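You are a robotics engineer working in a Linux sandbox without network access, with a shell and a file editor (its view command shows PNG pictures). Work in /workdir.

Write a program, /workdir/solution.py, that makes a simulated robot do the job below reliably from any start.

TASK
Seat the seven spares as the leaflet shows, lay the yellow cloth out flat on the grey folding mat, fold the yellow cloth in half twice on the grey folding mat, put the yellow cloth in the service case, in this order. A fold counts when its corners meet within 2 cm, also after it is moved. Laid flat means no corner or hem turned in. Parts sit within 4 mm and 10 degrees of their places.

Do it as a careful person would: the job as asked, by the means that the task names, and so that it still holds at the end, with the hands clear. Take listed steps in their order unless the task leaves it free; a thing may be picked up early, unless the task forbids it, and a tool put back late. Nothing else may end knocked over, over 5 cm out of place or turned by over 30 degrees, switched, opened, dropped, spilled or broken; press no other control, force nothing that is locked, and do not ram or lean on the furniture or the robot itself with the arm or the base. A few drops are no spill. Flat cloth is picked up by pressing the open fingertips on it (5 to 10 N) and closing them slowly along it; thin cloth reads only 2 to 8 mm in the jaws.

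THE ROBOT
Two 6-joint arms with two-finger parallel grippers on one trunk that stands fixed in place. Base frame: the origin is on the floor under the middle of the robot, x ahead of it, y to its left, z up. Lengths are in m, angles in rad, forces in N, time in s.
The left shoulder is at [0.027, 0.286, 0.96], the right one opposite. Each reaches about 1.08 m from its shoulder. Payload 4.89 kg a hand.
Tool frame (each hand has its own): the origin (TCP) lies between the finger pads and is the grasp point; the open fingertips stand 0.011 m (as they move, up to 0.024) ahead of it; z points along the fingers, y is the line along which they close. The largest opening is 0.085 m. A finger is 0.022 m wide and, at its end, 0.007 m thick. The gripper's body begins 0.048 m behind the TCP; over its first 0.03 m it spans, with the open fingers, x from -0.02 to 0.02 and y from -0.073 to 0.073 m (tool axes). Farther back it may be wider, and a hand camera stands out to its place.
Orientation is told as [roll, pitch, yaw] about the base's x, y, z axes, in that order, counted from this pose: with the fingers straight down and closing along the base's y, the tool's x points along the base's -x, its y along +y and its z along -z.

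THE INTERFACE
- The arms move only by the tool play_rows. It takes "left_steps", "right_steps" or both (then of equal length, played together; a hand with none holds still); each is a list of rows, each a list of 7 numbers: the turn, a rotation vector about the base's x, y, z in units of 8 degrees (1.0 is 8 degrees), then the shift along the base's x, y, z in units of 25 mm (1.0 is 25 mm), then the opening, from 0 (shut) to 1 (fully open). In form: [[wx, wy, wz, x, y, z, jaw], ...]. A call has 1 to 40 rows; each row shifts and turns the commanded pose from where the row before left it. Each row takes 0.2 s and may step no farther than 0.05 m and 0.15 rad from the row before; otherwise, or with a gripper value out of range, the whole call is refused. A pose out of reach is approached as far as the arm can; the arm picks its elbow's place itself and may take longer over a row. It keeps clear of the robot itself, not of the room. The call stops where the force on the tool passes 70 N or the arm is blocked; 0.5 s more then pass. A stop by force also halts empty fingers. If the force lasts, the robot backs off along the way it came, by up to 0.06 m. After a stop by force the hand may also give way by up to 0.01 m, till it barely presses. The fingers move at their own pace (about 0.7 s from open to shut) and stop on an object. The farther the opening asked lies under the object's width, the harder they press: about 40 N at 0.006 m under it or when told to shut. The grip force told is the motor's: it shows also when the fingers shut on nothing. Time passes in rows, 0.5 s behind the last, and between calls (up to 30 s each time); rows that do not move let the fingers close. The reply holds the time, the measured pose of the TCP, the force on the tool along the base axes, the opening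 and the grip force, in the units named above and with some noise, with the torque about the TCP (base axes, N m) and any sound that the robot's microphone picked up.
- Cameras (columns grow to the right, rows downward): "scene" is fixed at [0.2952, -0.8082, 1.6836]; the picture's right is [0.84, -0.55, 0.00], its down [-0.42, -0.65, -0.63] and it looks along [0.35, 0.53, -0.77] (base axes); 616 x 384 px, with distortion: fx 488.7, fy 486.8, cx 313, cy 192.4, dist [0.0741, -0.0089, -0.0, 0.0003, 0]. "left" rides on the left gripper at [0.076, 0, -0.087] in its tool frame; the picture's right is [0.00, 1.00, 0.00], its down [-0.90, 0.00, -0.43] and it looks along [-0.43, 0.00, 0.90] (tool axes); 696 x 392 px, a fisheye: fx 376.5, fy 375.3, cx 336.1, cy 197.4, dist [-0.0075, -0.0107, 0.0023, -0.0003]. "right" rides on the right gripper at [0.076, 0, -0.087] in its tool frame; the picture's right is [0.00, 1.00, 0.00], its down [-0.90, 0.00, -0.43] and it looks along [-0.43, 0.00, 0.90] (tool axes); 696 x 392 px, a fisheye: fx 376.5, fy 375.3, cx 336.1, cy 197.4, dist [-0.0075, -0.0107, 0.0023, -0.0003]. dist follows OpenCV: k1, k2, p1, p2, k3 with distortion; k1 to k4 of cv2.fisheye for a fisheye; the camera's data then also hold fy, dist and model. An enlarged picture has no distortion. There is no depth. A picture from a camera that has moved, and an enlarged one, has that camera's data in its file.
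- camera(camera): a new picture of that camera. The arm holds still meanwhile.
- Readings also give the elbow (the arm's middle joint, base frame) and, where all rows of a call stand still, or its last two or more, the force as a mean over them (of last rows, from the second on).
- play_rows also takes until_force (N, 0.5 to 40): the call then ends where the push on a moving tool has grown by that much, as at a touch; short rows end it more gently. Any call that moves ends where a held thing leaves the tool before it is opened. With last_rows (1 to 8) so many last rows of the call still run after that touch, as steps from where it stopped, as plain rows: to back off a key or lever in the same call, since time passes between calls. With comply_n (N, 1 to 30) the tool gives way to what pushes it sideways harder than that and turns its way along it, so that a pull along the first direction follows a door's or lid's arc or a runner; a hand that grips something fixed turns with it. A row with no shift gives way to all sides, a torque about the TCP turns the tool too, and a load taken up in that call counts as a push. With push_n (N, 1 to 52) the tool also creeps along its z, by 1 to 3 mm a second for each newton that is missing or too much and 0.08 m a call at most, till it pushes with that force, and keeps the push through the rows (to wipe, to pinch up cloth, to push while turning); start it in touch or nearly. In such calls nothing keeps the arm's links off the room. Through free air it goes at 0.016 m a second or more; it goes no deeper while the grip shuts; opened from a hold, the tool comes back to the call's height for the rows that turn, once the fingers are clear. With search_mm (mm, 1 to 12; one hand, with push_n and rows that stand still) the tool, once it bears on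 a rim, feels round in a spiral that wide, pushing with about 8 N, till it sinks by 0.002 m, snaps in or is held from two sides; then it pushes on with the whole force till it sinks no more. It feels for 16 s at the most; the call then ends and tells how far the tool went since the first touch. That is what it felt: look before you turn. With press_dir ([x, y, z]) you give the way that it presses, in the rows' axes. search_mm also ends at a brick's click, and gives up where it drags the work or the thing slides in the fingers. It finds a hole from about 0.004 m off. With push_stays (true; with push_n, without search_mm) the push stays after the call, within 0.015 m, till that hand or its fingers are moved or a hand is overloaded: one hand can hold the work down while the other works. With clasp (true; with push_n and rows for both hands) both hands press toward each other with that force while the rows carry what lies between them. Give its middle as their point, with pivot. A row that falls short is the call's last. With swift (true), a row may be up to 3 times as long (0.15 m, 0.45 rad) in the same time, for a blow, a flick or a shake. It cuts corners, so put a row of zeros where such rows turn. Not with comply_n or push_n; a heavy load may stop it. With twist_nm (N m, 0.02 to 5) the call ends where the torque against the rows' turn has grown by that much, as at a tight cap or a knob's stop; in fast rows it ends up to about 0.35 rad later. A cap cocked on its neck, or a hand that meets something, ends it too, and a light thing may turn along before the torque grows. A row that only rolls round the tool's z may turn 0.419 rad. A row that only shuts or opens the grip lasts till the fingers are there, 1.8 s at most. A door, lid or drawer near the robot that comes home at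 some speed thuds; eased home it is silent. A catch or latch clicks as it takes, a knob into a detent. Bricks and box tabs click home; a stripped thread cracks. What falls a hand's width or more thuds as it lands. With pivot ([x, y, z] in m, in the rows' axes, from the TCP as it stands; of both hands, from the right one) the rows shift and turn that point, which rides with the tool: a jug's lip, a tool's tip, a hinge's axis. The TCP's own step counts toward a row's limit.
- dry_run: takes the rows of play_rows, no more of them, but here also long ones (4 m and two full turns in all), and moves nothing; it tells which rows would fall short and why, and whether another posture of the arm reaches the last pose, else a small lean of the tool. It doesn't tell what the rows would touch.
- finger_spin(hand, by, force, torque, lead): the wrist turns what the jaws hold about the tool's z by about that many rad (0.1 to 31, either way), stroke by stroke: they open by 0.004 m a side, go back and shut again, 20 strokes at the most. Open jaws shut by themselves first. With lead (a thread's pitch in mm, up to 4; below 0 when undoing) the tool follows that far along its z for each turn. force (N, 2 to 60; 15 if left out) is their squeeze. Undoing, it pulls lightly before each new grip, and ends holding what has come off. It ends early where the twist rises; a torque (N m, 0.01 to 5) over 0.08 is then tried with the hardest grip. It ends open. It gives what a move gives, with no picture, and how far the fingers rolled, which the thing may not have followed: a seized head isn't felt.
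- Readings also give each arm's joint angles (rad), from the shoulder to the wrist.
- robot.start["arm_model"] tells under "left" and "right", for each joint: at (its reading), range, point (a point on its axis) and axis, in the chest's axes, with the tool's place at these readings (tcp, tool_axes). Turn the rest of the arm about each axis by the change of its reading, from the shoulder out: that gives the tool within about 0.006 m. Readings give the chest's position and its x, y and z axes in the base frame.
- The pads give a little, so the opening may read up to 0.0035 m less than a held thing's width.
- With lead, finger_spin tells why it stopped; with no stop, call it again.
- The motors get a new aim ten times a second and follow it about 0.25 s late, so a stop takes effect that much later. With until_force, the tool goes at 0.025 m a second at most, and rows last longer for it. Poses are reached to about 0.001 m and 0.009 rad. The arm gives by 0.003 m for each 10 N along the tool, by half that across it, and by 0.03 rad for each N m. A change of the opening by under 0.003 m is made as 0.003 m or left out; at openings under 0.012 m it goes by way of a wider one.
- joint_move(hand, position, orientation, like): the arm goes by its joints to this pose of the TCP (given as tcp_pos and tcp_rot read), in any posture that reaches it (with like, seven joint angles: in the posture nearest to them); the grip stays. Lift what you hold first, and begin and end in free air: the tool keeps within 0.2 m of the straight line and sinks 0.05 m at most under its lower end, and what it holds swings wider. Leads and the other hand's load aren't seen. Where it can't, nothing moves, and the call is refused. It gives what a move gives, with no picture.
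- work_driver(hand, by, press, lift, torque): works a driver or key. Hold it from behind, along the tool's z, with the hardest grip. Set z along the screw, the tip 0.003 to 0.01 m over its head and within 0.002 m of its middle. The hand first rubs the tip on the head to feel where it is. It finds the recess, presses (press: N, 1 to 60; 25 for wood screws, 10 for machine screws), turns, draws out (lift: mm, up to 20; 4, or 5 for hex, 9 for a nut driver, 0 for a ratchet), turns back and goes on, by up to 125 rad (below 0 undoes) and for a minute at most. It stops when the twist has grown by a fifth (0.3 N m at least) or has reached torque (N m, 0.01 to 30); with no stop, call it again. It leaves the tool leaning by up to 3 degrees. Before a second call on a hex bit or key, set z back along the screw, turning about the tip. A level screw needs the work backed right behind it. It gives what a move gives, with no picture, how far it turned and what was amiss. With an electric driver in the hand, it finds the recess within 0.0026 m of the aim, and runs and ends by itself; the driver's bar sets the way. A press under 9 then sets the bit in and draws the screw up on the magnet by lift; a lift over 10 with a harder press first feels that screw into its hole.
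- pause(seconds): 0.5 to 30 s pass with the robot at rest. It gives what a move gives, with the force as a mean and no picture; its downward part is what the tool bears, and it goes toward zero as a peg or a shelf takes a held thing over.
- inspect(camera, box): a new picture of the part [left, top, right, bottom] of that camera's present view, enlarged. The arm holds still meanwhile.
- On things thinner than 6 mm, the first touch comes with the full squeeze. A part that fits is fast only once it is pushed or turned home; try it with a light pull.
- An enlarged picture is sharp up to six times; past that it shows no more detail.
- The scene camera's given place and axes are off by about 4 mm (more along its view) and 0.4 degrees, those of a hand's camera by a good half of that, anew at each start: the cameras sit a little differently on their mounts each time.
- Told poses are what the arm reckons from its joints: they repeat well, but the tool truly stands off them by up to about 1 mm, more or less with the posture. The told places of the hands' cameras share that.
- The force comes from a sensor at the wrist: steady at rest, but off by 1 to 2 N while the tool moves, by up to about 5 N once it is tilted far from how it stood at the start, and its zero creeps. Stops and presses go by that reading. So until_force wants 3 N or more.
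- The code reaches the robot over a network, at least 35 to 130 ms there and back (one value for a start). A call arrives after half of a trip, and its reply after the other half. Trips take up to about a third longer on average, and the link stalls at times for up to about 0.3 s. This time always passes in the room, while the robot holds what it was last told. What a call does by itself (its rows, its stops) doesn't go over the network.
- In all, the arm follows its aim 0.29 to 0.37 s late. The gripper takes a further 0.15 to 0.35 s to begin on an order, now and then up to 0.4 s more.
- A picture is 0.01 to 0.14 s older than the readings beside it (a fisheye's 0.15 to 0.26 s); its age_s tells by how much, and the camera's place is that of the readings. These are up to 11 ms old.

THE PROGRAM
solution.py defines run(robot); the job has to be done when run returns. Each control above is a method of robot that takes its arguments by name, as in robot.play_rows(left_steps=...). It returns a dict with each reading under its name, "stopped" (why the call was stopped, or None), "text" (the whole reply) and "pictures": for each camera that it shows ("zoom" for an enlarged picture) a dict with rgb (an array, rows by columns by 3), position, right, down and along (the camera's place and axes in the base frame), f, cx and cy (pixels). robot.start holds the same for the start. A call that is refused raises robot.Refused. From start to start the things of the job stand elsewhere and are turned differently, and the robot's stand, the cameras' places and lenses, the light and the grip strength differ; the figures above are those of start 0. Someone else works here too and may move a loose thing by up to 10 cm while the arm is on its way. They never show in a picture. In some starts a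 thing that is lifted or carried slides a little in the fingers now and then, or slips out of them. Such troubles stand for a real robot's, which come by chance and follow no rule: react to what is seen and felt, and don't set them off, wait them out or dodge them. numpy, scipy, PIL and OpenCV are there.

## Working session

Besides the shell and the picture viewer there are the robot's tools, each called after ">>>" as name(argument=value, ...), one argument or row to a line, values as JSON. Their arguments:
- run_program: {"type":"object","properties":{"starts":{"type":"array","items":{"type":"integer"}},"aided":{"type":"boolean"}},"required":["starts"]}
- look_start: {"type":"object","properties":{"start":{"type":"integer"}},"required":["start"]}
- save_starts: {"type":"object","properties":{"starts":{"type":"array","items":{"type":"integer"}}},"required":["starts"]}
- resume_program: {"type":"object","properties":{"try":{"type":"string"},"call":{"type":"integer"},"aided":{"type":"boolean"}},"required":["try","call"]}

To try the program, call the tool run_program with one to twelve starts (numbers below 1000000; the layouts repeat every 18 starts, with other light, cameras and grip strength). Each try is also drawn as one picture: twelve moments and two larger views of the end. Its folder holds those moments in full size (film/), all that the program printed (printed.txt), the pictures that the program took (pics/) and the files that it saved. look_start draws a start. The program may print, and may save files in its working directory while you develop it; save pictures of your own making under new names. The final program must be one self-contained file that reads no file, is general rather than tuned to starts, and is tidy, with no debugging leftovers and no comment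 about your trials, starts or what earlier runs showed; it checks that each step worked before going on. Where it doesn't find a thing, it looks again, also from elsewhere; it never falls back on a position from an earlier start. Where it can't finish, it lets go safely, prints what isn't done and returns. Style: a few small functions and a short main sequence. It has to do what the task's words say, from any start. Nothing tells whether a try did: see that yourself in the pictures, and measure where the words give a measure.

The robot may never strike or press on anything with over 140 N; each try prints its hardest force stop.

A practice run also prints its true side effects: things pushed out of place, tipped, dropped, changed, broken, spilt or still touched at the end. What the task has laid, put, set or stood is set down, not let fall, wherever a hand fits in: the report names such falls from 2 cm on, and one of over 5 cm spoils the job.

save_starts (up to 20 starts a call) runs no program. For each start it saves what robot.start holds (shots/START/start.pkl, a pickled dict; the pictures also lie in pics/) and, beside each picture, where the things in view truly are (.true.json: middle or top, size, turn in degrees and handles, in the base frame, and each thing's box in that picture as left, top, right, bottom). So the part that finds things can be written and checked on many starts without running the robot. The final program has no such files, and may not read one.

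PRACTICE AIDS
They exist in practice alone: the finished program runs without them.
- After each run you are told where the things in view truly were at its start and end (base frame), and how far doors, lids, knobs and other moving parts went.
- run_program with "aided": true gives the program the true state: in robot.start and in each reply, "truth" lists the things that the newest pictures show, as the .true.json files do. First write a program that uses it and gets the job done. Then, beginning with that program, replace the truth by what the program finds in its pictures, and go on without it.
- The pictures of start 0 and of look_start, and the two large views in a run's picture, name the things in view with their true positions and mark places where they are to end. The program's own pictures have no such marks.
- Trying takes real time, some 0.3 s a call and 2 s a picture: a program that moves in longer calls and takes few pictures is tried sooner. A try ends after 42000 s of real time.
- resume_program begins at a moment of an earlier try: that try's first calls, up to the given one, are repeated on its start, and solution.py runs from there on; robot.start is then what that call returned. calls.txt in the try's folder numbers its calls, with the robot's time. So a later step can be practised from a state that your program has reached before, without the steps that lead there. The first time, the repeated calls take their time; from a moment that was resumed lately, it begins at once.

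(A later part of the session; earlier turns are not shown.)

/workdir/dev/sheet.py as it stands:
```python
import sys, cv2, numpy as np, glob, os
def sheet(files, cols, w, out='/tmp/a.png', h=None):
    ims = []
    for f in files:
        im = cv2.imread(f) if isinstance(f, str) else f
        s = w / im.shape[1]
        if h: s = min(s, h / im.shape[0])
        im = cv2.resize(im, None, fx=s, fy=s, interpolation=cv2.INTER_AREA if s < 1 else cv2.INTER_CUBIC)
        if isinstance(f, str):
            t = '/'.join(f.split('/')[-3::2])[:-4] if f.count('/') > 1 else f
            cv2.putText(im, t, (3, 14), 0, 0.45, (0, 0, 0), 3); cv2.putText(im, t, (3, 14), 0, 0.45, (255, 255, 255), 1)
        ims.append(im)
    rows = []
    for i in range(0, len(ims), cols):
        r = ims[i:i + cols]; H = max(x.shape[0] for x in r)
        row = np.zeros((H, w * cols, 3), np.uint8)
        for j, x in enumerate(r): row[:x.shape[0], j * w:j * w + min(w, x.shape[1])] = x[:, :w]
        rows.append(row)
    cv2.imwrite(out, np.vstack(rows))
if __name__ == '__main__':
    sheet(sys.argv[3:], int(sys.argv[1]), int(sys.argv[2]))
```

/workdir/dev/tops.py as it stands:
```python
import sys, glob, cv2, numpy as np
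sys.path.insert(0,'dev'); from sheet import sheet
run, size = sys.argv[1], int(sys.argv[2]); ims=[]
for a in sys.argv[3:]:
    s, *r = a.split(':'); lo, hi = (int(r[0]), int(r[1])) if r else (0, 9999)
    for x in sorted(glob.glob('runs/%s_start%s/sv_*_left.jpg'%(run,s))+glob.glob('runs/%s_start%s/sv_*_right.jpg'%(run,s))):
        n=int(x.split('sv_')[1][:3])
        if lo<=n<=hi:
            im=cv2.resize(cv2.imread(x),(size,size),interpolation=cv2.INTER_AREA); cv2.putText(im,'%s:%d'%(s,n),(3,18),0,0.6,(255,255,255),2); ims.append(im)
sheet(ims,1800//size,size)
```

>>> run_program(
  starts=[0,3,4,5,7,9,2,13],
  aided=true,
)

```text
start 0: the program ran to its end; ended at 272 s after 124 calls; force stops 0; side effects: none; picture: runs/096_start0/film.png
truly, at the start (base frame, m): oil bottle middle [0.934, -0.503, 0.782], turned -118.0 degrees; grease pot middle [0.675, -0.454, 0.762], turned -106.0 degrees; filter cartridge middle [0.686, -0.575, 0.764], turned 101.0 degrees; spare relay middle [0.744, -0.593, 0.762], turned -172.0 degrees; shock absorber middle [0.751, -0.52, 0.77], turned -180.0 degrees; suction cup middle [0.637, -0.559, 0.761], turned 163.0 degrees; suction cup middle [0.776, -0.453, 0.761], turned 144.0 degrees; yellow cloth middle [0.683, 0.315, 0.757], its own corners [[0.713, 0.378, 0.741], [0.668, 0.319, 0.741], [0.639, 0.185, 0.741], [0.685, 0.328, 0.776]], 21% lying open; grey folding mat top [0.688, -0.007, 0.742], turned -90.0 degrees; case top [0.611, -0.3, 0.744], turned -90.0 degrees
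truly, at the end (base frame, m): oil bottle middle [0.934, -0.503, 0.782], turned -118.0 degrees; grease pot middle [0.675, -0.454, 0.762], turned -106.0 degrees; filter cartridge middle [0.686, -0.575, 0.764], turned 101.0 degrees; spare relay middle [0.744, -0.593, 0.762], turned -172.0 degrees; shock absorber middle [0.751, -0.52, 0.77], turned -180.0 degrees; suction cup middle [0.637, -0.559, 0.761], turned 163.0 degrees; suction cup middle [0.776, -0.453, 0.761], turned 144.0 degrees; yellow cloth middle [0.685, -0.011, 0.746], its own corners [[0.575, -0.155, 0.745], [0.554, 0.113, 0.743], [0.676, 0.099, 0.748], [0.766, -0.129, 0.754]], 73% lying open; grey folding mat top [0.688, -0.007, 0.742], turned -90.0 degrees; case top [0.611, -0.3, 0.744], turned -90.0 degrees; service case middle [0.67, -0.3, 0.752], turned -90.0 degrees; leaflet middle [1.011, -0.241, 0.873], turned -93.0 degrees
not done: the cloth could not be laid flat

start 3: the program ran to its end; ended at 295 s after 156 calls; force stops 1, the hardest at 88 N; side effects: none; picture: runs/096_start3/film.png
truly, at the start (base frame, m): oil bottle middle [0.897, -0.367, 0.782], turned -72.0 degrees; grease pot middle [0.801, -0.446, 0.762], turned -34.0 degrees; filter cartridge middle [0.823, -0.366, 0.764], turned 146.0 degrees; spare relay middle [0.675, -0.389, 0.762], turned -39.0 degrees; shock absorber middle [0.879, -0.519, 0.77], turned 53.0 degrees; suction cup middle [0.674, -0.519, 0.761], turned -158.0 degrees; suction cup middle [0.975, -0.364, 0.761], turned 104.0 degrees; yellow cloth middle [0.827, 0.386, 0.758], its own corners [[0.811, 0.461, 0.741], [0.803, 0.382, 0.743], [0.812, 0.254, 0.743], [0.818, 0.41, 0.8]], 20% lying open; grey folding mat top [0.788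, 0.093, 0.742], turned -90.0 degrees; case top [0.711, -0.2, 0.744], turned -90.0 degrees; service case middle [0.77, -0.2, 0.752], turned -90.0 degrees
truly, at the end (base frame, m): oil bottle middle [0.897, -0.367, 0.782], turned -72.0 degrees; grease pot middle [0.801, -0.446, 0.762], turned -34.0 degrees; filter cartridge middle [0.823, -0.366, 0.764], turned 146.0 degrees; spare relay middle [0.675, -0.389, 0.762], turned -39.0 degrees; shock absorber middle [0.879, -0.519, 0.77], turned 53.0 degrees; suction cup middle [0.674, -0.519, 0.761], turned -158.0 degrees; suction cup middle [0.975, -0.364, 0.761], turned 104.0 degrees; yellow cloth middle [0.678, 0.097, 0.741], its own corners [[0.56, 0.232, 0.716], [0.764, 0.23, 0.748], [0.766, -0.041, 0.752], [0.554, -0.035, 0.718]], 83% lying open; grey folding mat top [0.788, 0.093, 0.742], turned -90.0 degrees; case top [0.711, -0.2, 0.744], turned -90.0 degrees; service case middle [0.77, -0.2, 0.752], turned -90.0 degrees
not done: the cloth could not be laid flat

start 4: the program ran to its end; ended at 286 s after 143 calls; force stops 0; side effects: none; picture: runs/096_start4/film.png
truly, at the start (base frame, m): oil bottle middle [0.587, -0.482, 0.782], turned -54.0 degrees; grease pot middle [0.892, -0.469, 0.762], turned 78.0 degrees; filter cartridge middle [0.785, -0.481, 0.764], turned -173.0 degrees; spare relay middle [0.793, -0.647, 0.762], turned -53.0 degrees; shock absorber middle [0.735, -0.557, 0.77], turned -1.0 degrees; suction cup middle [0.668, -0.472, 0.761], turned 156.0 degrees; suction cup middle [0.657, -0.666, 0.761], turned 96.0 degrees; yellow cloth middle [0.782, 0.294, 0.756], its own corners [[0.777, 0.376, 0.741], [0.751, 0.291, 0.742], [0.762, 0.162, 0.743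], [0.717, 0.314, 0.746]], 24% lying open; grey folding mat top [0.738, -0.007, 0.742], turned -90.0 degrees; case top [0.661, -0.3, 0.744], turned -90.0 degrees; service case middle [0.72, -0.3, 0.752], turned -90.0 degrees
truly, at the end (base frame, m): oil bottle middle [0.587, -0.482, 0.782], turned -54.0 degrees; grease pot middle [0.892, -0.469, 0.762], turned 78.0 degrees; filter cartridge middle [0.785, -0.481, 0.764], turned -173.0 degrees; spare relay middle [0.793, -0.647, 0.762], turned -53.0 degrees; shock absorber middle [0.735, -0.557, 0.77], turned -1.0 degrees; suction cup middle [0.668, -0.472, 0.761], turned 156.0 degrees; suction cup middle [0.657, -0.666, 0.761], turned 96.0 degrees; yellow cloth middle [0.729, -0.015, 0.744], its own corners [[0.844, -0.142, 0.764], [0.599, -0.149, 0.743], [0.591, 0.111, 0.755], [0.854, 0.123, 0.756]], 98% lying open; grey folding mat top [0.738, -0.007, 0.742], turned -90.0 degrees; case top [0.661, -0.3, 0.744], turned -90.0 degrees; service case middle [0.72, -0.3, 0.752], turned -90.0 degrees; leaflet middle [1.071, -0.297, 0.873], turned -80.0 degrees
not done: the cloth could not be laid flat

start 5: the program ran to its end; ended at 298 s after 144 calls; force stops 0; side effects: none; picture: runs/096_start5/film.png
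truly, at the start (base frame, m): oil bottle middle [0.745, -0.353, 0.782], turned -79.0 degrees; grease pot middle [0.556, -0.467, 0.762], turned -44.0 degrees; filter cartridge middle [0.623, -0.359, 0.764], turned -164.0 degrees; spare relay middle [0.72, -0.419, 0.762], turned -159.0 degrees; shock absorber middle [0.656, -0.448, 0.77], turned -2.0 degrees; suction cup middle [0.812, -0.382, 0.761], turned -62.0 degrees; suction cup middle [0.687, -0.347, 0.761], turned 118.0 degrees; yellow cloth middle [0.692, 0.316, 0.759], its own corners [[0.726, 0.387, 0.741], [0.675, 0.313, 0.742], [0.617, 0.207, 0.743], [0.639, 0.377, 0.745]], 27% lying open; grey folding mat top [0.688, 0.093, 0.742], turned -90.0 degrees; case top [0.611, -0.2, 0.744], turned -90.0 degrees; service case middle [0.67, -0.2, 0.752], turned -90.0 degrees; leaflet middle [0.985, -0.148, 0.873], turned -90.0 degrees
truly, at the end (base frame, m): oil bottle middle [0.745, -0.353, 0.782], turned -79.0 degrees; grease pot middle [0.556, -0.467, 0.762], turned -44.0 degrees; filter cartridge middle [0.623, -0.359, 0.764], turned -164.0 degrees; spare relay middle [0.72, -0.419, 0.762], turned -159.0 degrees; shock absorber middle [0.656, -0.448, 0.77], turned -2.0 degrees; suction cup middle [0.812, -0.382, 0.761], turned -62.0 degrees; suction cup middle [0.687, -0.347, 0.761], turned 118.0 degrees; yellow cloth middle [0.64, 0.274, 0.756], its own corners [[0.668, 0.278, 0.767], [0.618, 0.215, 0.753], [0.646, 0.116, 0.747], [0.64, 0.262, 0.778]], 26% lying open; grey folding mat top [0.688, 0.093, 0.742], turned -90.0 degrees; case top [0.611, -0.2, 0.744], turned -90.0 degrees; service case middle [0.67, -0.2, 0.752], turned -90.0 degrees
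not done: the cloth could not be laid flat

start 7: the program ran to its end; ended at 304 s after 167 calls; force stops 0; side effects: none; picture: runs/096_start7/film.png
truly, at the start (base frame, m): oil bottle middle [0.706, -0.586, 0.782], turned 12.0 degrees; grease pot middle [0.834, -0.428, 0.762], turned 146.0 degrees; filter cartridge middle [0.678, -0.408, 0.764], turned -180.0 degrees; spare relay middle [0.714, -0.457, 0.762], turned 127.0 degrees; shock absorber middle [0.579, -0.393, 0.77], turned -14.0 degrees; suction cup middle [0.631, -0.455, 0.761], turned 70.0 degrees; suction cup middle [0.784, -0.562, 0.761], turned -161.0 degrees; yellow cloth middle [0.682, 0.306, 0.756], its own corners [[0.668, 0.399, 0.741], [0.664, 0.311, 0.741], [0.666, 0.166, 0.743], [0.779, 0.339, 0.741]], 31% lying open; grey folding mat top [0.738, 0.043, 0.742], turned -90.0 degrees; case top [0.661, -0.25, 0.744], turned -90.0 degrees
truly, at the end (base frame, m): oil bottle middle [0.706, -0.586, 0.782], turned 12.0 degrees; grease pot middle [0.834, -0.428, 0.762], turned 146.0 degrees; filter cartridge middle [0.678, -0.408, 0.764], turned -180.0 degrees; spare relay middle [0.714, -0.457, 0.762], turned 127.0 degrees; shock absorber middle [0.579, -0.393, 0.77], turned -14.0 degrees; suction cup middle [0.631, -0.455, 0.761], turned 70.0 degrees; suction cup middle [0.784, -0.562, 0.761], turned -161.0 degrees; yellow cloth middle [0.634, 0.044, 0.747], its own corners [[0.763, -0.086, 0.743], [0.536, -0.066, 0.747], [0.497, 0.127, 0.743], [0.755, 0.181, 0.743]], 85% lying open; grey folding mat top [0.738, 0.043, 0.742], turned -90.0 degrees; case top [0.661, -0.25, 0.744], turned -90.0 degrees; service case middle [0.72, -0.25, 0.752], turned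 -90.0 degrees
not done: the cloth could not be laid flat

start 9: the program ran to its end; ended at 284 s after 144 calls; force stops 0; side effects: none; picture: runs/096_start9/film.png
truly, at the start (base frame, m): oil bottle middle [0.596, -0.418, 0.782], turned -74.0 degrees; grease pot middle [0.727, -0.577, 0.762], turned 83.0 degrees; filter cartridge middle [0.535, -0.46, 0.764], turned -36.0 degrees; spare relay middle [0.771, -0.384, 0.762], turned -3.0 degrees; shock absorber middle [0.689, -0.383, 0.77], turned -36.0 degrees; suction cup middle [0.827, -0.437, 0.761], turned 128.0 degrees; suction cup middle [0.541, -0.405, 0.761], turned -92.0 degrees; yellow cloth middle [0.605, 0.3, 0.759], its own corners [[0.656, 0.361, 0.741], [0.65, 0.301, 0.741], [0.52, 0.244, 0.741], [0.649, 0.259, 0.741]], 24% lying open; grey folding mat top [0.688, 0.043, 0.742], turned -90.0 degrees; case top [0.611, -0.25, 0.744], turned -90.0 degrees; service case middle [0.67, -0.25, 0.752], turned -90.0 degrees; leaflet middle [0.996, -0.174, 0.873], turned -104.0 degrees
truly, at the end (base frame, m): oil bottle middle [0.596, -0.418, 0.782], turned -74.0 degrees; grease pot middle [0.727, -0.577, 0.762], turned 83.0 degrees; filter cartridge middle [0.535, -0.46, 0.764], turned -36.0 degrees; spare relay middle [0.771, -0.384, 0.762], turned -3.0 degrees; shock absorber middle [0.689, -0.383, 0.77], turned -36.0 degrees; suction cup middle [0.827, -0.437, 0.761], turned 128.0 degrees; suction cup middle [0.541, -0.405, 0.761], turned -92.0 degrees; yellow cloth middle [0.64, 0.242, 0.755], its own corners [[0.747, 0.141, 0.743], [0.631, 0.305, 0.756], [0.505, 0.194, 0.757], [0.671, 0.228, 0.787]], 33% lying open; grey folding mat top [0.688, 0.043, 0.742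], turned -90.0 degrees; case top [0.611, -0.25, 0.744], turned -90.0 degrees; yellow plug middle [0.662, 0.714, 0.747], turned -90.0 degrees
not done: the cloth could not be laid flat

start 2: the program ran to its end; ended at 264 s after 153 calls; force stops 0; side effects: none; picture: runs/096_start2/film.png
truly, at the start (base frame, m): oil bottle middle [0.721, -0.407, 0.782], turned 119.0 degrees; grease pot middle [0.813, -0.306, 0.762], turned 61.0 degrees; filter cartridge middle [0.666, -0.454, 0.764], turned -89.0 degrees; spare relay middle [0.462, -0.425, 0.762], turned 104.0 degrees; shock absorber middle [0.487, -0.337, 0.77], turned 34.0 degrees; suction cup middle [0.615, -0.368, 0.761], turned 58.0 degrees; suction cup middle [0.552, -0.362, 0.761], turned -19.0 degrees; yellow cloth middle [0.602, 0.429, 0.756], its own corners [[0.614, 0.514, 0.741], [0.58, 0.437, 0.741], [0.576, 0.295, 0.743], [0.517, 0.454, 0.744]], 29% lying open; grey folding mat top [0.638, 0.143, 0.742], turned -90.0 degrees; case top [0.561, -0.15, 0.744], turned -90.0 degrees; service case middle [0.62, -0.15, 0.752], turned -90.0 degrees
truly, at the end (base frame, m): oil bottle middle [0.721, -0.407, 0.782], turned 119.0 degrees; grease pot middle [0.813, -0.306, 0.762], turned 61.0 degrees; filter cartridge middle [0.666, -0.454, 0.764], turned -89.0 degrees; spare relay middle [0.462, -0.425, 0.762], turned 104.0 degrees; shock absorber middle [0.487, -0.337, 0.77], turned 34.0 degrees; suction cup middle [0.615, -0.368, 0.761], turned 58.0 degrees; suction cup middle [0.552, -0.362, 0.761], turned -19.0 degrees; yellow cloth middle [0.509, 0.16, 0.741], its own corners [[0.415, 0.217, 0.731], [0.63, 0.246, 0.752], [0.647, 0.034, 0.743], [0.412, 0.029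, 0.7]], 76% lying open; grey folding mat top [0.638, 0.143, 0.742], turned -90.0 degrees; case top [0.561, -0.15, 0.744], turned -90.0 degrees; service case middle [0.62, -0.15, 0.752], turned -90.0 degrees
not done: the cloth could not be laid flat

start 13: the program ran to its end; ended at 293 s after 152 calls; force stops 0; side effects: none; picture: runs/096_start13/film.png
truly, at the start (base frame, m): oil bottle middle [0.629, -0.302, 0.782], turned 110.0 degrees; grease pot middle [0.757, -0.445, 0.762], turned -88.0 degrees; filter cartridge middle [0.938, -0.156, 0.764], turned -130.0 degrees; spare relay middle [0.847, -0.306, 0.762], turned -53.0 degrees; shock absorber middle [0.693, -0.402, 0.77], turned -120.0 degrees; suction cup middle [0.921, -0.241, 0.761], turned -131.0 degrees; suction cup middle [0.77, -0.298, 0.761], turned 11.0 degrees; yellow cloth middle [0.667, 0.476, 0.757], its own corners [[0.698, 0.539, 0.741], [0.663, 0.471, 0.741], [0.618, 0.352, 0.748], [0.591, 0.523, 0.741]], 27% lying open; grey folding mat top [0.738, 0.193, 0.742], turned -90.0 degrees; case top [0.661, -0.1, 0.744], turned -90.0 degrees; service case middle [0.72, -0.1, 0.752], turned -90.0 degrees
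truly, at the end (base frame, m): oil bottle middle [0.629, -0.302, 0.782], turned 110.0 degrees; grease pot middle [0.757, -0.445, 0.762], turned -88.0 degrees; filter cartridge middle [0.938, -0.156, 0.764], turned -130.0 degrees; spare relay middle [0.847, -0.306, 0.762], turned -53.0 degrees; shock absorber middle [0.693, -0.402, 0.77], turned -120.0 degrees; suction cup middle [0.921, -0.241, 0.761], turned -131.0 degrees; suction cup middle [0.77, -0.298, 0.761], turned 11.0 degrees; yellow cloth middle [0.728, 0.421, 0.754], its own corners [[0.695, 0.381, 0.748], [0.682, 0.39, 0.746], [0.681, 0.308, 0.766], [0.66, 0.473, 0.752]], 26% lying open; grey folding mat top [0.738, 0.193, 0.742], turned -90.0 degrees; case top [0.661, -0.1, 0.744], turned -90.0 degrees; yellow plug middle [0.712, 0.864, 0.747], turned -90.0 degrees
not done: the cloth could not be laid flat
```

```bash
cd /workdir; python3 dev/tops.py 096 180 0 3 4 5 7 9 2 13; for s in 0 3 4 5 7 9 2 13; do echo == $s; grep "VARIANT\|STOPPED\|SHORT\|FLIPPED\|heights\|faces\|lay slant\|slid" runs/096_start$s/log.txt | grep -v "side " | cut -c1-170 | head -30; done
```

```text
== 0
VARIANT old=0
  SHORT 13 left [ 0.658 -0.137  1.15   0.     0.     0.     0.   ] [ 0.657  -0.125   1.1464] [ 2.1764  0.1146 -0.4011] ['left hand out of reach, approached as far as the 
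  SHORT 27 left [ 0.658 -0.137  1.15   0.     0.     0.     0.   ] [ 0.6564 -0.126   1.1455] [-5.3264  0.5157  0.2292] ['left hand out of reach, approached as far as the 
  SHORT 48 left [ 0.658 -0.137  1.15   0.     0.     0.     0.   ] [ 0.6553 -0.1263  1.1453] [-3.4377  0.     -0.1146] ['left hand out of reach, approached as far as the 
  SHORT 69 left [ 0.658 -0.137  1.15   0.     0.     0.     0.   ] [ 0.6568 -0.1237  1.145 ] [-0.4006  0.1146  0.2292] ['left hand out of reach, approached as far as the 
  SHORT 90 left [ 0.658 -0.137  1.15   0.     0.     0.     0.   ] [ 0.6562 -0.1269  1.1467] [ 2.9205  0.1719 -0.5157] ['left hand out of reach, approached as far as the 
  SHORT 108 left [ 0.658 -0.137  1.15   0.     0.     0.     0.   ] [ 0.6592 -0.1226  1.1429] [ 2.9227 -0.1146 -0.2865] ['left hand out of reach, approached as far as the
== 3
VARIANT old=1,drop=0.045
 60  125s( 550) slid     left  p=[0.5961 0.1828 0.7681] a=[-90.  -0.   0.] w=0.0160 F=[ 1.8 -0.9  5. ] g=0
 60  125s( 550) slid     right p=[ 0.595  -0.0171  0.7669] a=[90. -0. -1.] w=0.0160 F=[ 0.4 -1.   4.8] g=0
  SHORT 72 left [  0.5695   0.1805   0.7683 -90.       0.      45.       0.    ] [0.5572 0.1808 0.7587] [-90.5512  -0.5441  42.5122] ["left joints allow a turn about the 
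 72  140s( 604) faces    left  p=[0.5572 0.1808 0.7587] a=[-91.  -1.  43.] w=0.0060 F=[-32.7   1.1 -20. ] g=25
 72  140s( 604) faces    right p=[ 0.5523 -0.0144  0.7686] a=[ 90.  -0. -45.] w=0.0000 F=[-0.5  0.6 -0.7] g=33
  SHORT 75 left [  0.5995   0.1805   0.8573 -90.       0.      45.       0.    ] [0.6112 0.1798 0.8664] [-89.4036   0.5116  47.7835] ["left joints allow a turn about the 
 75  142s( 629) faces up left  p=[0.6112 0.1798 0.8664] a=[-89.   1.  48.] w=0.0035 F=[0.1 2.2 0.5] g=14
 75  142s( 629) faces up right p=[ 0.5836 -0.0144  0.8577] a=[ 90.  -0. -45.] w=0.0000 F=[-0.8  0.3 -0.9] g=33
108  217s( 982) slid     left  p=[0.5958 0.1861 0.767 ] a=[-91.  -0.   1.] w=0.0165 F=[ 2.8 -0.2  4.8] g=1
108  217s( 982) slid     right p=[ 0.5957 -0.0188  0.7671] a=[90.  0. -0.] w=0.0160 F=[0.7 0.1 3.1] g=1
  SHORT 120 left [  0.5755   0.1959   0.7683 -90.       0.      45.       0.    ] [0.5595 0.1961 0.755 ] [-90.378   -0.3814  41.3096] ["left joints allow a turn about the
  SHORT 120 right [  0.5767  -0.0292   0.7683  90.       0.     -45.       0.    ] [ 0.5596 -0.0294  0.7547] [ 90.5479  -0.3801 -41.0804] ["left joints allow a turn about
120  233s(1020) faces    left  p=[0.5595 0.1961 0.755 ] a=[-90.  -0.  41.] w=0.0107 F=[-41.6   3.1 -26.9] g=40
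120  233s(1020) faces    right p=[ 0.5596 -0.0294  0.7547] a=[ 91.  -0. -41.] w=0.0115 F=[-47.5  -2.8 -25.7] g=37
  STOPPED 122 stopped in row 3 (right hand): the force on the tool passed its limit at 88 N (the readings are from after the stop); the commanded pose is now the measured
  SHORT 122 left [  0.6055   0.1959   0.8573 -90.       0.      45.       0.    ] [0.5634 0.1958 0.7647] [-89.8971   0.      41.0238] ["left joints allow a turn about the
  SHORT 122 right [  0.6067  -0.0292   0.8573  90.       0.     -45.       0.    ] [ 0.5644 -0.0292  0.7648] [ 90.0929  -0.3014 -40.5077] ["left joints allow a turn about
122  234s(1026) faces up left  p=[0.5634 0.1958 0.7647] a=[-90.   0.  41.] w=0.0088 F=[4.3 3.  8.8] g=33
122  234s(1026) faces up right p=[ 0.5644 -0.0292  0.7648] a=[ 90.  -0. -41.] w=0.0092 F=[ 6.8  0.2 12.5] g=26
   lay slant 2 width 0.234
   heights [(-3, 3, 3), (2, 10, 17), (-2, 5, 24), (-2, 4, 6)]
FLIPPED 137 263
140  273s(1133) slid     left  p=[0.5946 0.1972 0.7671] a=[-90.   0.   1.] w=0.0160 F=[2.1 0.2 4.9] g=1
140  273s(1133) slid     right p=[ 0.5967 -0.0106  0.7673] a=[90. -0. -0.] w=0.0165 F=[ 3.4 -0.2  6. ] g=2
152  289s(1157) faces    left  p=[0.5529 0.2067 0.7677] a=[-90.  -0.  45.] w=0.0000 F=[0.6 2.1 0.1] g=31
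152  289s(1157) faces    right p=[ 0.5529 -0.0196  0.7679] a=[ 90.   0. -45.] w=0.0000 F=[-0.4  0.  -0.8] g=33
154  291s(1160) faces up left  p=[0.5827 0.2072 0.8572] a=[-90.  -0.  45.] w=0.0000 F=[0.4 1.4 0.1] g=31
154  291s(1160) faces up right p=[ 0.5828 -0.021   0.8582] a=[ 90.   0. -45.] w=0.0000 F=[-0.9  0.6 -1. ] g=32
== 4
VARIANT old=1,drop=0.02
120  255s(1123) slid     left  p=[0.5478 0.0869 0.7673] a=[-90.  -0.   0.] w=0.0158 F=[ 2.6 -0.5  6.7] g=1
120  255s(1123) slid     right p=[ 0.5452 -0.1222  0.7669] a=[90.  0. -0.] w=0.0158 F=[0.5 0.7 4. ] g=0
  SHORT 132 left [  0.5223   0.0979   0.7683 -90.       0.      45.       0.    ] [0.5095 0.0983 0.7575] [-90.6387  -0.8496  42.1093] ["left joints allow a turn about the
  SHORT 132 right [  0.5231  -0.1319   0.7683  90.       0.     -45.       0.    ] [ 0.5103 -0.1325  0.7584] [ 90.3377  -0.2309 -41.883 ] ["left joints allow a turn about
132  270s(1160) faces    left  p=[0.5095 0.0983 0.7575] a=[-91.  -1.  42.] w=0.0122 F=[-32.7  -0.2 -21.4] g=22
132  270s(1160) faces    right p=[ 0.5103 -0.1325  0.7584] a=[ 90.  -0. -42.] w=0.0130 F=[-34.5   1.3 -21.1] g=21
  SHORT 135 left [  0.5523   0.0979   0.8573 -90.       0.      45.       0.    ] [0.5648 0.0973 0.8677] [-89.2164   0.7657  47.6675] ["left joints allow a turn about the
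  SHORT 135 right [  0.5531  -0.1319   0.8573  90.       0.     -45.       0.    ] [ 0.5658 -0.1317  0.8673] [ 89.7713   0.1702 -47.67  ] ["left joints allow a turn about
135  272s(1170) faces up left  p=[0.5648 0.0973 0.8677] a=[-89.   1.  48.] w=0.0104 F=[-0.9 -1.6  1.6] g=20
135  272s(1170) faces up right p=[ 0.5658 -0.1317  0.8673] a=[ 90.   0. -48.] w=0.0104 F=[-1.1  1.   0.5] g=23
   lay slant -16 width 0.240
== 5
VARIANT old=0
  STOPPED 74 stopped in row 10 (left hand): the held thing left the tool; the commanded pose is now the measured one
  STOPPED 92 stopped in row 11 (left hand): the held thing left the tool; the commanded pose is now the measured one
== 7
VARIANT old=1,back=0
 40   90s( 393) slid     left  p=[0.5463 0.1463 0.7673] a=[-90.  -0.   1.] w=0.0166 F=[ 2.8 -0.2  5.8] g=1
 40   90s( 393) slid     right p=[ 0.546  -0.0681  0.7671] a=[90. -0. -0.] w=0.0158 F=[0.7 0.1 3.1] g=1
  STOPPED 52 stopped in row 9 (left hand): the held thing left the tool; the commanded pose is now the measured one
  SHORT 52 right [  0.5239  -0.0779   0.7683  90.       0.     -45.       0.    ] [ 0.5104 -0.0783  0.7581] [ 90.3243  -0.3838 -41.7107] ["left joints allow a turn about 
 52  104s( 434) faces    left  p=[0.5162 0.1564 0.769 ] a=[-90.   0.  45.] w=0.0104 F=[-1.2 -3.1 -3.8] g=21
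 52  104s( 434) faces    right p=[ 0.5104 -0.0783  0.7581] a=[ 90.  -0. -42.] w=0.0144 F=[-7.1 -1.1 -2.3] g=3
 55  106s( 448) faces up left  p=[0.5464 0.1562 0.8573] a=[-90.   0.  45.] w=0.0104 F=[-1.  -3.1 -3.6] g=21
 55  106s( 448) faces up right p=[ 0.5559 -0.0779  0.8588] a=[ 90.   0. -46.] w=0.0108 F=[-1.1 -1.1 -0.6] g=19
   lay slant 0 width 0.246
   heights [(2, 0, 3), (9, 5, 3), (3, 0, 2), (5, 6, 1)]
FLIPPED 70 136
 73  145s( 584) slid     left  p=[0.5456 0.1512 0.7674] a=[-90.   0.   0.] w=0.0166 F=[1.7 1.  6. ] g=1
 73  145s( 584) slid     right p=[ 0.546  -0.0564  0.7673] a=[90.  0. -1.] w=0.0166 F=[ 2.6 -0.4  6.2] g=2
  SHORT 85 right [  0.5187  -0.067    0.7683  90.       0.     -45.       0.    ] [ 0.5073 -0.0668  0.7573] [ 90.5057  -0.3092 -42.1693] ["left joints allow a turn about 
 85  159s( 621) faces    left  p=[0.5026 0.1617 0.7682] a=[-90.  -0.  45.] w=0.0000 F=[-1.1 -3.  -3.8] g=17
 85  159s( 621) faces    right p=[ 0.5073 -0.0668  0.7573] a=[ 91.  -0. -42.] w=0.0065 F=[-32.6  -0.6 -23. ] g=21
  SHORT 87 right [  0.5487  -0.067    0.8573  90.       0.     -45.       0.    ] [ 0.5602 -0.0667  0.8681] [ 89.771    0.1704 -47.7273] ["left joints allow a turn about 
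 87  161s( 634) faces up left  p=[0.5328 0.1611 0.8575] a=[-90.  -0.  45.] w=0.0000 F=[-1.5 -3.  -3.7] g=17
 87  161s( 634) faces up right p=[ 0.5602 -0.0667  0.8681] a=[ 90.   0. -48.] w=0.0025 F=[-1.6 -1.5  0. ] g=21
   heights [(6, -1, 24), (10, 5, 3), (8, 0, 4), (3, -31, 16)]
FLIPPED 97 182
100  191s( 732) slid     left  p=[0.5449 0.1524 0.767 ] a=[-90.  -0.  -0.] w=0.0158 F=[1.9 0.1 4.1] g=0
100  191s( 732) slid     right p=[ 0.545  -0.0478  0.7663] a=[90.  0.  0.] w=0.0158 F=[-1.2 -0.7  3.2] g=0
  SHORT 112 right [  0.5283  -0.0473   0.7683  90.       0.     -45.       0.    ] [ 0.5142 -0.0466  0.7633] [ 92.0214  -0.7737 -42.2244] ["left joints allow a turn about
112  205s( 773) faces    left  p=[0.5016 0.1524 0.7689] a=[-90.  -0.  45.] w=0.0000 F=[-1.  -2.7 -3.4] g=16
112  205s( 773) faces    right p=[ 0.5142 -0.0466  0.7633] a=[ 92.  -1. -42.] w=0.0256 F=[-46.4  -0.6  -8.1] g=21
  SHORT 114 right [  0.5583  -0.0473   0.8573  90.       0.     -45.       0.    ] [ 0.5745 -0.0471  0.8628] [ 88.0916   0.4264 -47.7839] ["left joints allow a turn about
114  207s( 788) faces up left  p=[0.5339 0.1525 0.8567] a=[-90.   0.  45.] w=0.0000 F=[-0.8 -2.8 -3.5] g=17
114  207s( 788) faces up right p=[ 0.5745 -0.0471  0.8628] a=[ 88.   0. -48.] w=0.0025 F=[-0.8 -1.5 -0.3] g=21
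== 9
VARIANT old=0
  STOPPED 28 stopped in row 9 (left hand): the held thing left the tool; the commanded pose is now the measured one
== 2
VARIANT old=1
 83  155s( 703) slid     left  p=[0.4466 0.2329 0.7677] a=[-90.  -0.   0.] w=0.0160 F=[ 3.7 -0.7  4.4] g=1
 83  155s( 703) slid     right p=[0.4453 0.0332 0.7677] a=[90. -0. -0.] w=0.0163 F=[0.2 0.1 3. ] g=0
  SHORT 93 left [  0.3741   0.2154   0.7493 -90.       0.      45.       0.06  ] [0.3805 0.2165 0.8271] [-90.2276  -0.153   41.482 ] ["left hand out of reach, approached 
  SHORT 93 right [  0.3577   0.0506   0.7493  90.       0.     -45.       0.06  ] [0.3582 0.0504 0.8276] [ 90.0706   0.1609 -44.576 ] ["left hand out of reach, approached
123  227s( 989) slid     left  p=[0.4463 0.2406 0.7681] a=[-90.  -0.   0.] w=0.0156 F=[ 3.8 -0.3  5.4] g=0
123  227s( 989) slid     right p=[0.447  0.0412 0.7679] a=[90.  0. -1.] w=0.0163 F=[3.4 0.  5.5] g=2
  SHORT 133 left [  0.3749   0.2348   0.7493 -90.       0.      45.       0.06  ] [0.3925 0.2364 0.8273] [-90.0492   0.1381  33.919 ] ["left hand out of reach, approached
  SHORT 133 right [  0.3577   0.0461   0.7493  90.       0.     -45.       0.06  ] [0.3724 0.0453 0.8274] [ 89.769   -0.0721 -37.4141] ["left hand out of reach, approache
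143  256s(1040) slid     left  p=[0.444  0.2436 0.7666] a=[-90.  -0.   0.] w=0.0163 F=[2.5 0.5 3.9] g=0
143  256s(1040) slid     right p=[0.4444 0.0435 0.7665] a=[90.  0.  0.] w=0.0156 F=[ 0.4 -0.3  2.6] g=0
  SHORT 153 left [  0.3725   0.2317   0.7493 -90.       0.      45.       0.06  ] [0.3906 0.2349 0.8275] [-89.8244   0.3423  33.1738] ["left hand out of reach, approached
  SHORT 153 right [  0.3577   0.0561   0.7493  90.       0.     -45.       0.06  ] [0.3701 0.0552 0.8274] [ 90.444   -0.5117 -38.3871] ["left hand out of reach, approache
== 13
VARIANT old=0
```

View /tmp/a.png

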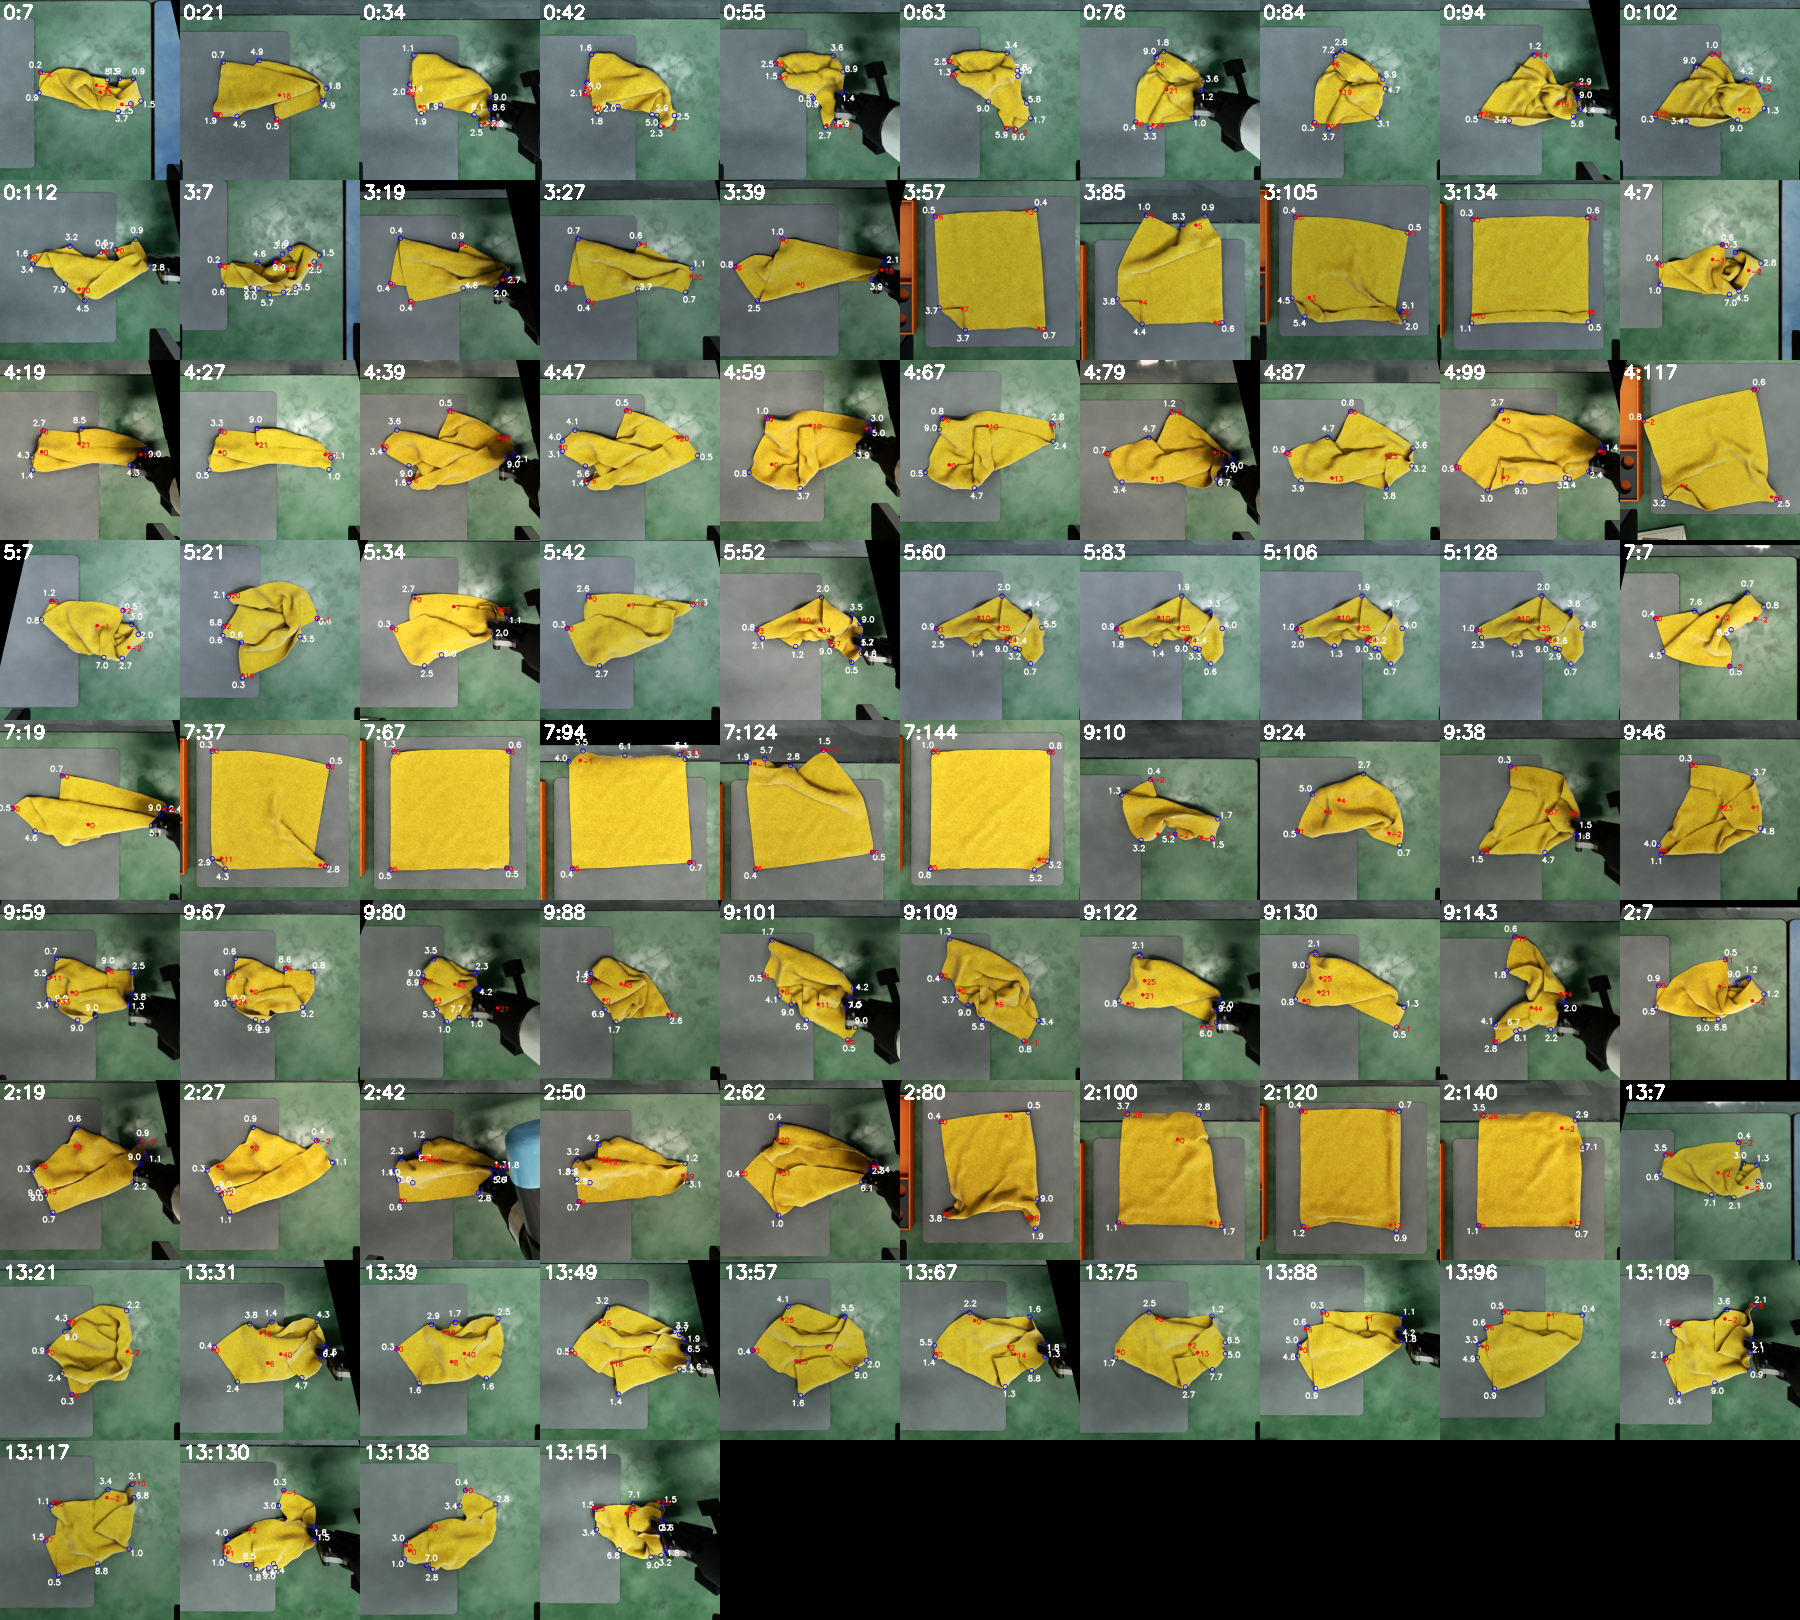

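```bash
cd /workdir; grep "want" runs/096_start{3,4,7}/log.txt | cut -c1-260; ls runs/096_start7/sv_*edge* runs/096_start3/sv_*edge* | head -20
```

```text
runs/096_start3/log.txt:   want [0.537  0.1805] seen [0.5538 0.1805] [[[0.815, 0.19, 0.743], [0.76, 0.015, 0.747], [0.546, -0.029, 0.721], [0.567, 0.159, 0.741]]] [[0.788, 0.093, 0.742]]
runs/096_start3/log.txt:   want [ 0.537  -0.0145] seen None [[[0.815, 0.19, 0.743], [0.76, 0.015, 0.747], [0.546, -0.029, 0.721], [0.567, 0.159, 0.741]]] [[0.788, 0.093, 0.742]]
runs/096_start3/log.txt:   want [0.537  0.1959] seen [0.5598 0.1959] [[[0.76, 0.222, 0.756], [0.555, 0.219, 0.718], [0.559, -0.042, 0.715], [0.728, -0.008, 0.747]]] [[0.788, 0.093, 0.742]]
runs/096_start3/log.txt:   want [ 0.537  -0.0292] seen [ 0.561  -0.0292] [[[0.76, 0.222, 0.756], [0.555, 0.219, 0.718], [0.559, -0.042, 0.715], [0.728, -0.008, 0.747]]] [[0.788, 0.093, 0.742]]
runs/096_start3/log.txt:   want [0.537  0.2069] seen None [[[0.56, 0.232, 0.716], [0.764, 0.23, 0.748], [0.766, -0.041, 0.752], [0.554, -0.035, 0.717]]] [[0.788, 0.093, 0.742]]
runs/096_start3/log.txt:   want [ 0.537  -0.0207] seen None [[[0.56, 0.232, 0.716], [0.764, 0.23, 0.748], [0.766, -0.041, 0.752], [0.554, -0.035, 0.717]]] [[0.788, 0.093, 0.742]]
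runs/096_start4/log.txt:   want [0.487  0.0979] seen [0.5066 0.0979] [[[0.508, -0.15, 0.715], [0.69, -0.108, 0.744], [0.765, 0.108, 0.743], [0.498, 0.111, 0.724]]] [[0.738, -0.007, 0.742]]
runs/096_start4/log.txt:   want [ 0.487  -0.1319] seen [ 0.5074 -0.1319] [[[0.508, -0.15, 0.715], [0.69, -0.108, 0.744], [0.765, 0.108, 0.743], [0.498, 0.111, 0.724]]] [[0.738, -0.007, 0.742]]
runs/096_start7/log.txt:   want [0.487  0.1563] seen [0.5006 0.1563] [[[0.5, -0.091, 0.718], [0.741, -0.072, 0.754], [0.766, 0.18, 0.743], [0.496, 0.17, 0.73]]] [[0.738, 0.043, 0.742]]
runs/096_start7/log.txt:   want [ 0.487  -0.0779] seen [ 0.5082 -0.0779] [[[0.5, -0.091, 0.718], [0.741, -0.072, 0.754], [0.766, 0.18, 0.743], [0.496, 0.17, 0.73]]] [[0.738, 0.043, 0.742]]
runs/096_start7/log.txt:   want [0.487  0.1611] seen None [[[0.77, -0.09, 0.748], [0.52, -0.067, 0.742], [0.501, 0.176, 0.715], [0.76, 0.183, 0.743]]] [[0.738, 0.043, 0.742]]
runs/096_start7/log.txt:   want [ 0.487 -0.067] seen [ 0.503 -0.067] [[[0.77, -0.09, 0.748], [0.52, -0.067, 0.742], [0.501, 0.176, 0.715], [0.76, 0.183, 0.743]]] [[0.738, 0.043, 0.742]]
runs/096_start7/log.txt:   want [0.487  0.1525] seen None [[[0.767, -0.076, 0.748], [0.519, -0.078, 0.726], [0.502, 0.162, 0.687], [0.732, 0.195, 0.743]]] [[0.738, 0.043, 0.742]]
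runs/096_start7/log.txt:   want [ 0.487  -0.0473] seen [ 0.5126 -0.0473] [[[0.767, -0.076, 0.748], [0.519, -0.078, 0.726], [0.502, 0.162, 0.687], [0.732, 0.195, 0.743]]] [[0.738, 0.043, 0.742]]
runs/096_start7/log.txt:   want [0.487  0.1685] seen None [[[0.762, -0.086, 0.743], [0.519, -0.075, 0.731], [0.501, 0.185, 0.716], [0.758, 0.182, 0.743]]] [[0.738, 0.043, 0.742]]
runs/096_start7/log.txt:   want [ 0.487  -0.0627] seen [ 0.5082 -0.0627] [[[0.762, -0.086, 0.743], [0.519, -0.075, 0.731], [0.501, 0.185, 0.716], [0.758, 0.182, 0.743]]] [[0.738, 0.043, 0.742]]
runs/096_start3/sv_063_edge.jpg
runs/096_start3/sv_067_edge.jpg
runs/096_start3/sv_111_edge.jpg
runs/096_start3/sv_115_edge.jpg
runs/096_start3/sv_143_edge.jpg
runs/096_start3/sv_147_edge.jpg
runs/096_start7/sv_043_edge.jpg
runs/096_start7/sv_047_edge.jpg
runs/096_start7/sv_076_edge.jpg
runs/096_start7/sv_080_edge.jpg
runs/096_start7/sv_103_edge.jpg
runs/096_start7/sv_107_edge.jpg
runs/096_start7/sv_153_edge.jpg
runs/096_start7/sv_157_edge.jpg
```

```bash
cd /workdir; ls runs/096_start7/ runs/096_start4 | grep "_s.jpg"; python3 dev/sheet.py 4 450 runs/096_start7/sv_04[37]_edge.jpg runs/096_start7/sv_05*_s.jpg runs/096_start3/sv_14[37]_edge.jpg runs/096_start3/sv_15*_s.jpg runs/096_start3/sv_12*_s.jpg runs/096_start4/sv_1*_s.jpg
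```

```text
sv_134_faces_s.jpg
sv_139_hang_s.jpg
sv_054_faces_s.jpg
sv_059_hang_s.jpg
sv_086_faces_s.jpg
sv_113_faces_s.jpg
sv_163_faces_s.jpg
```

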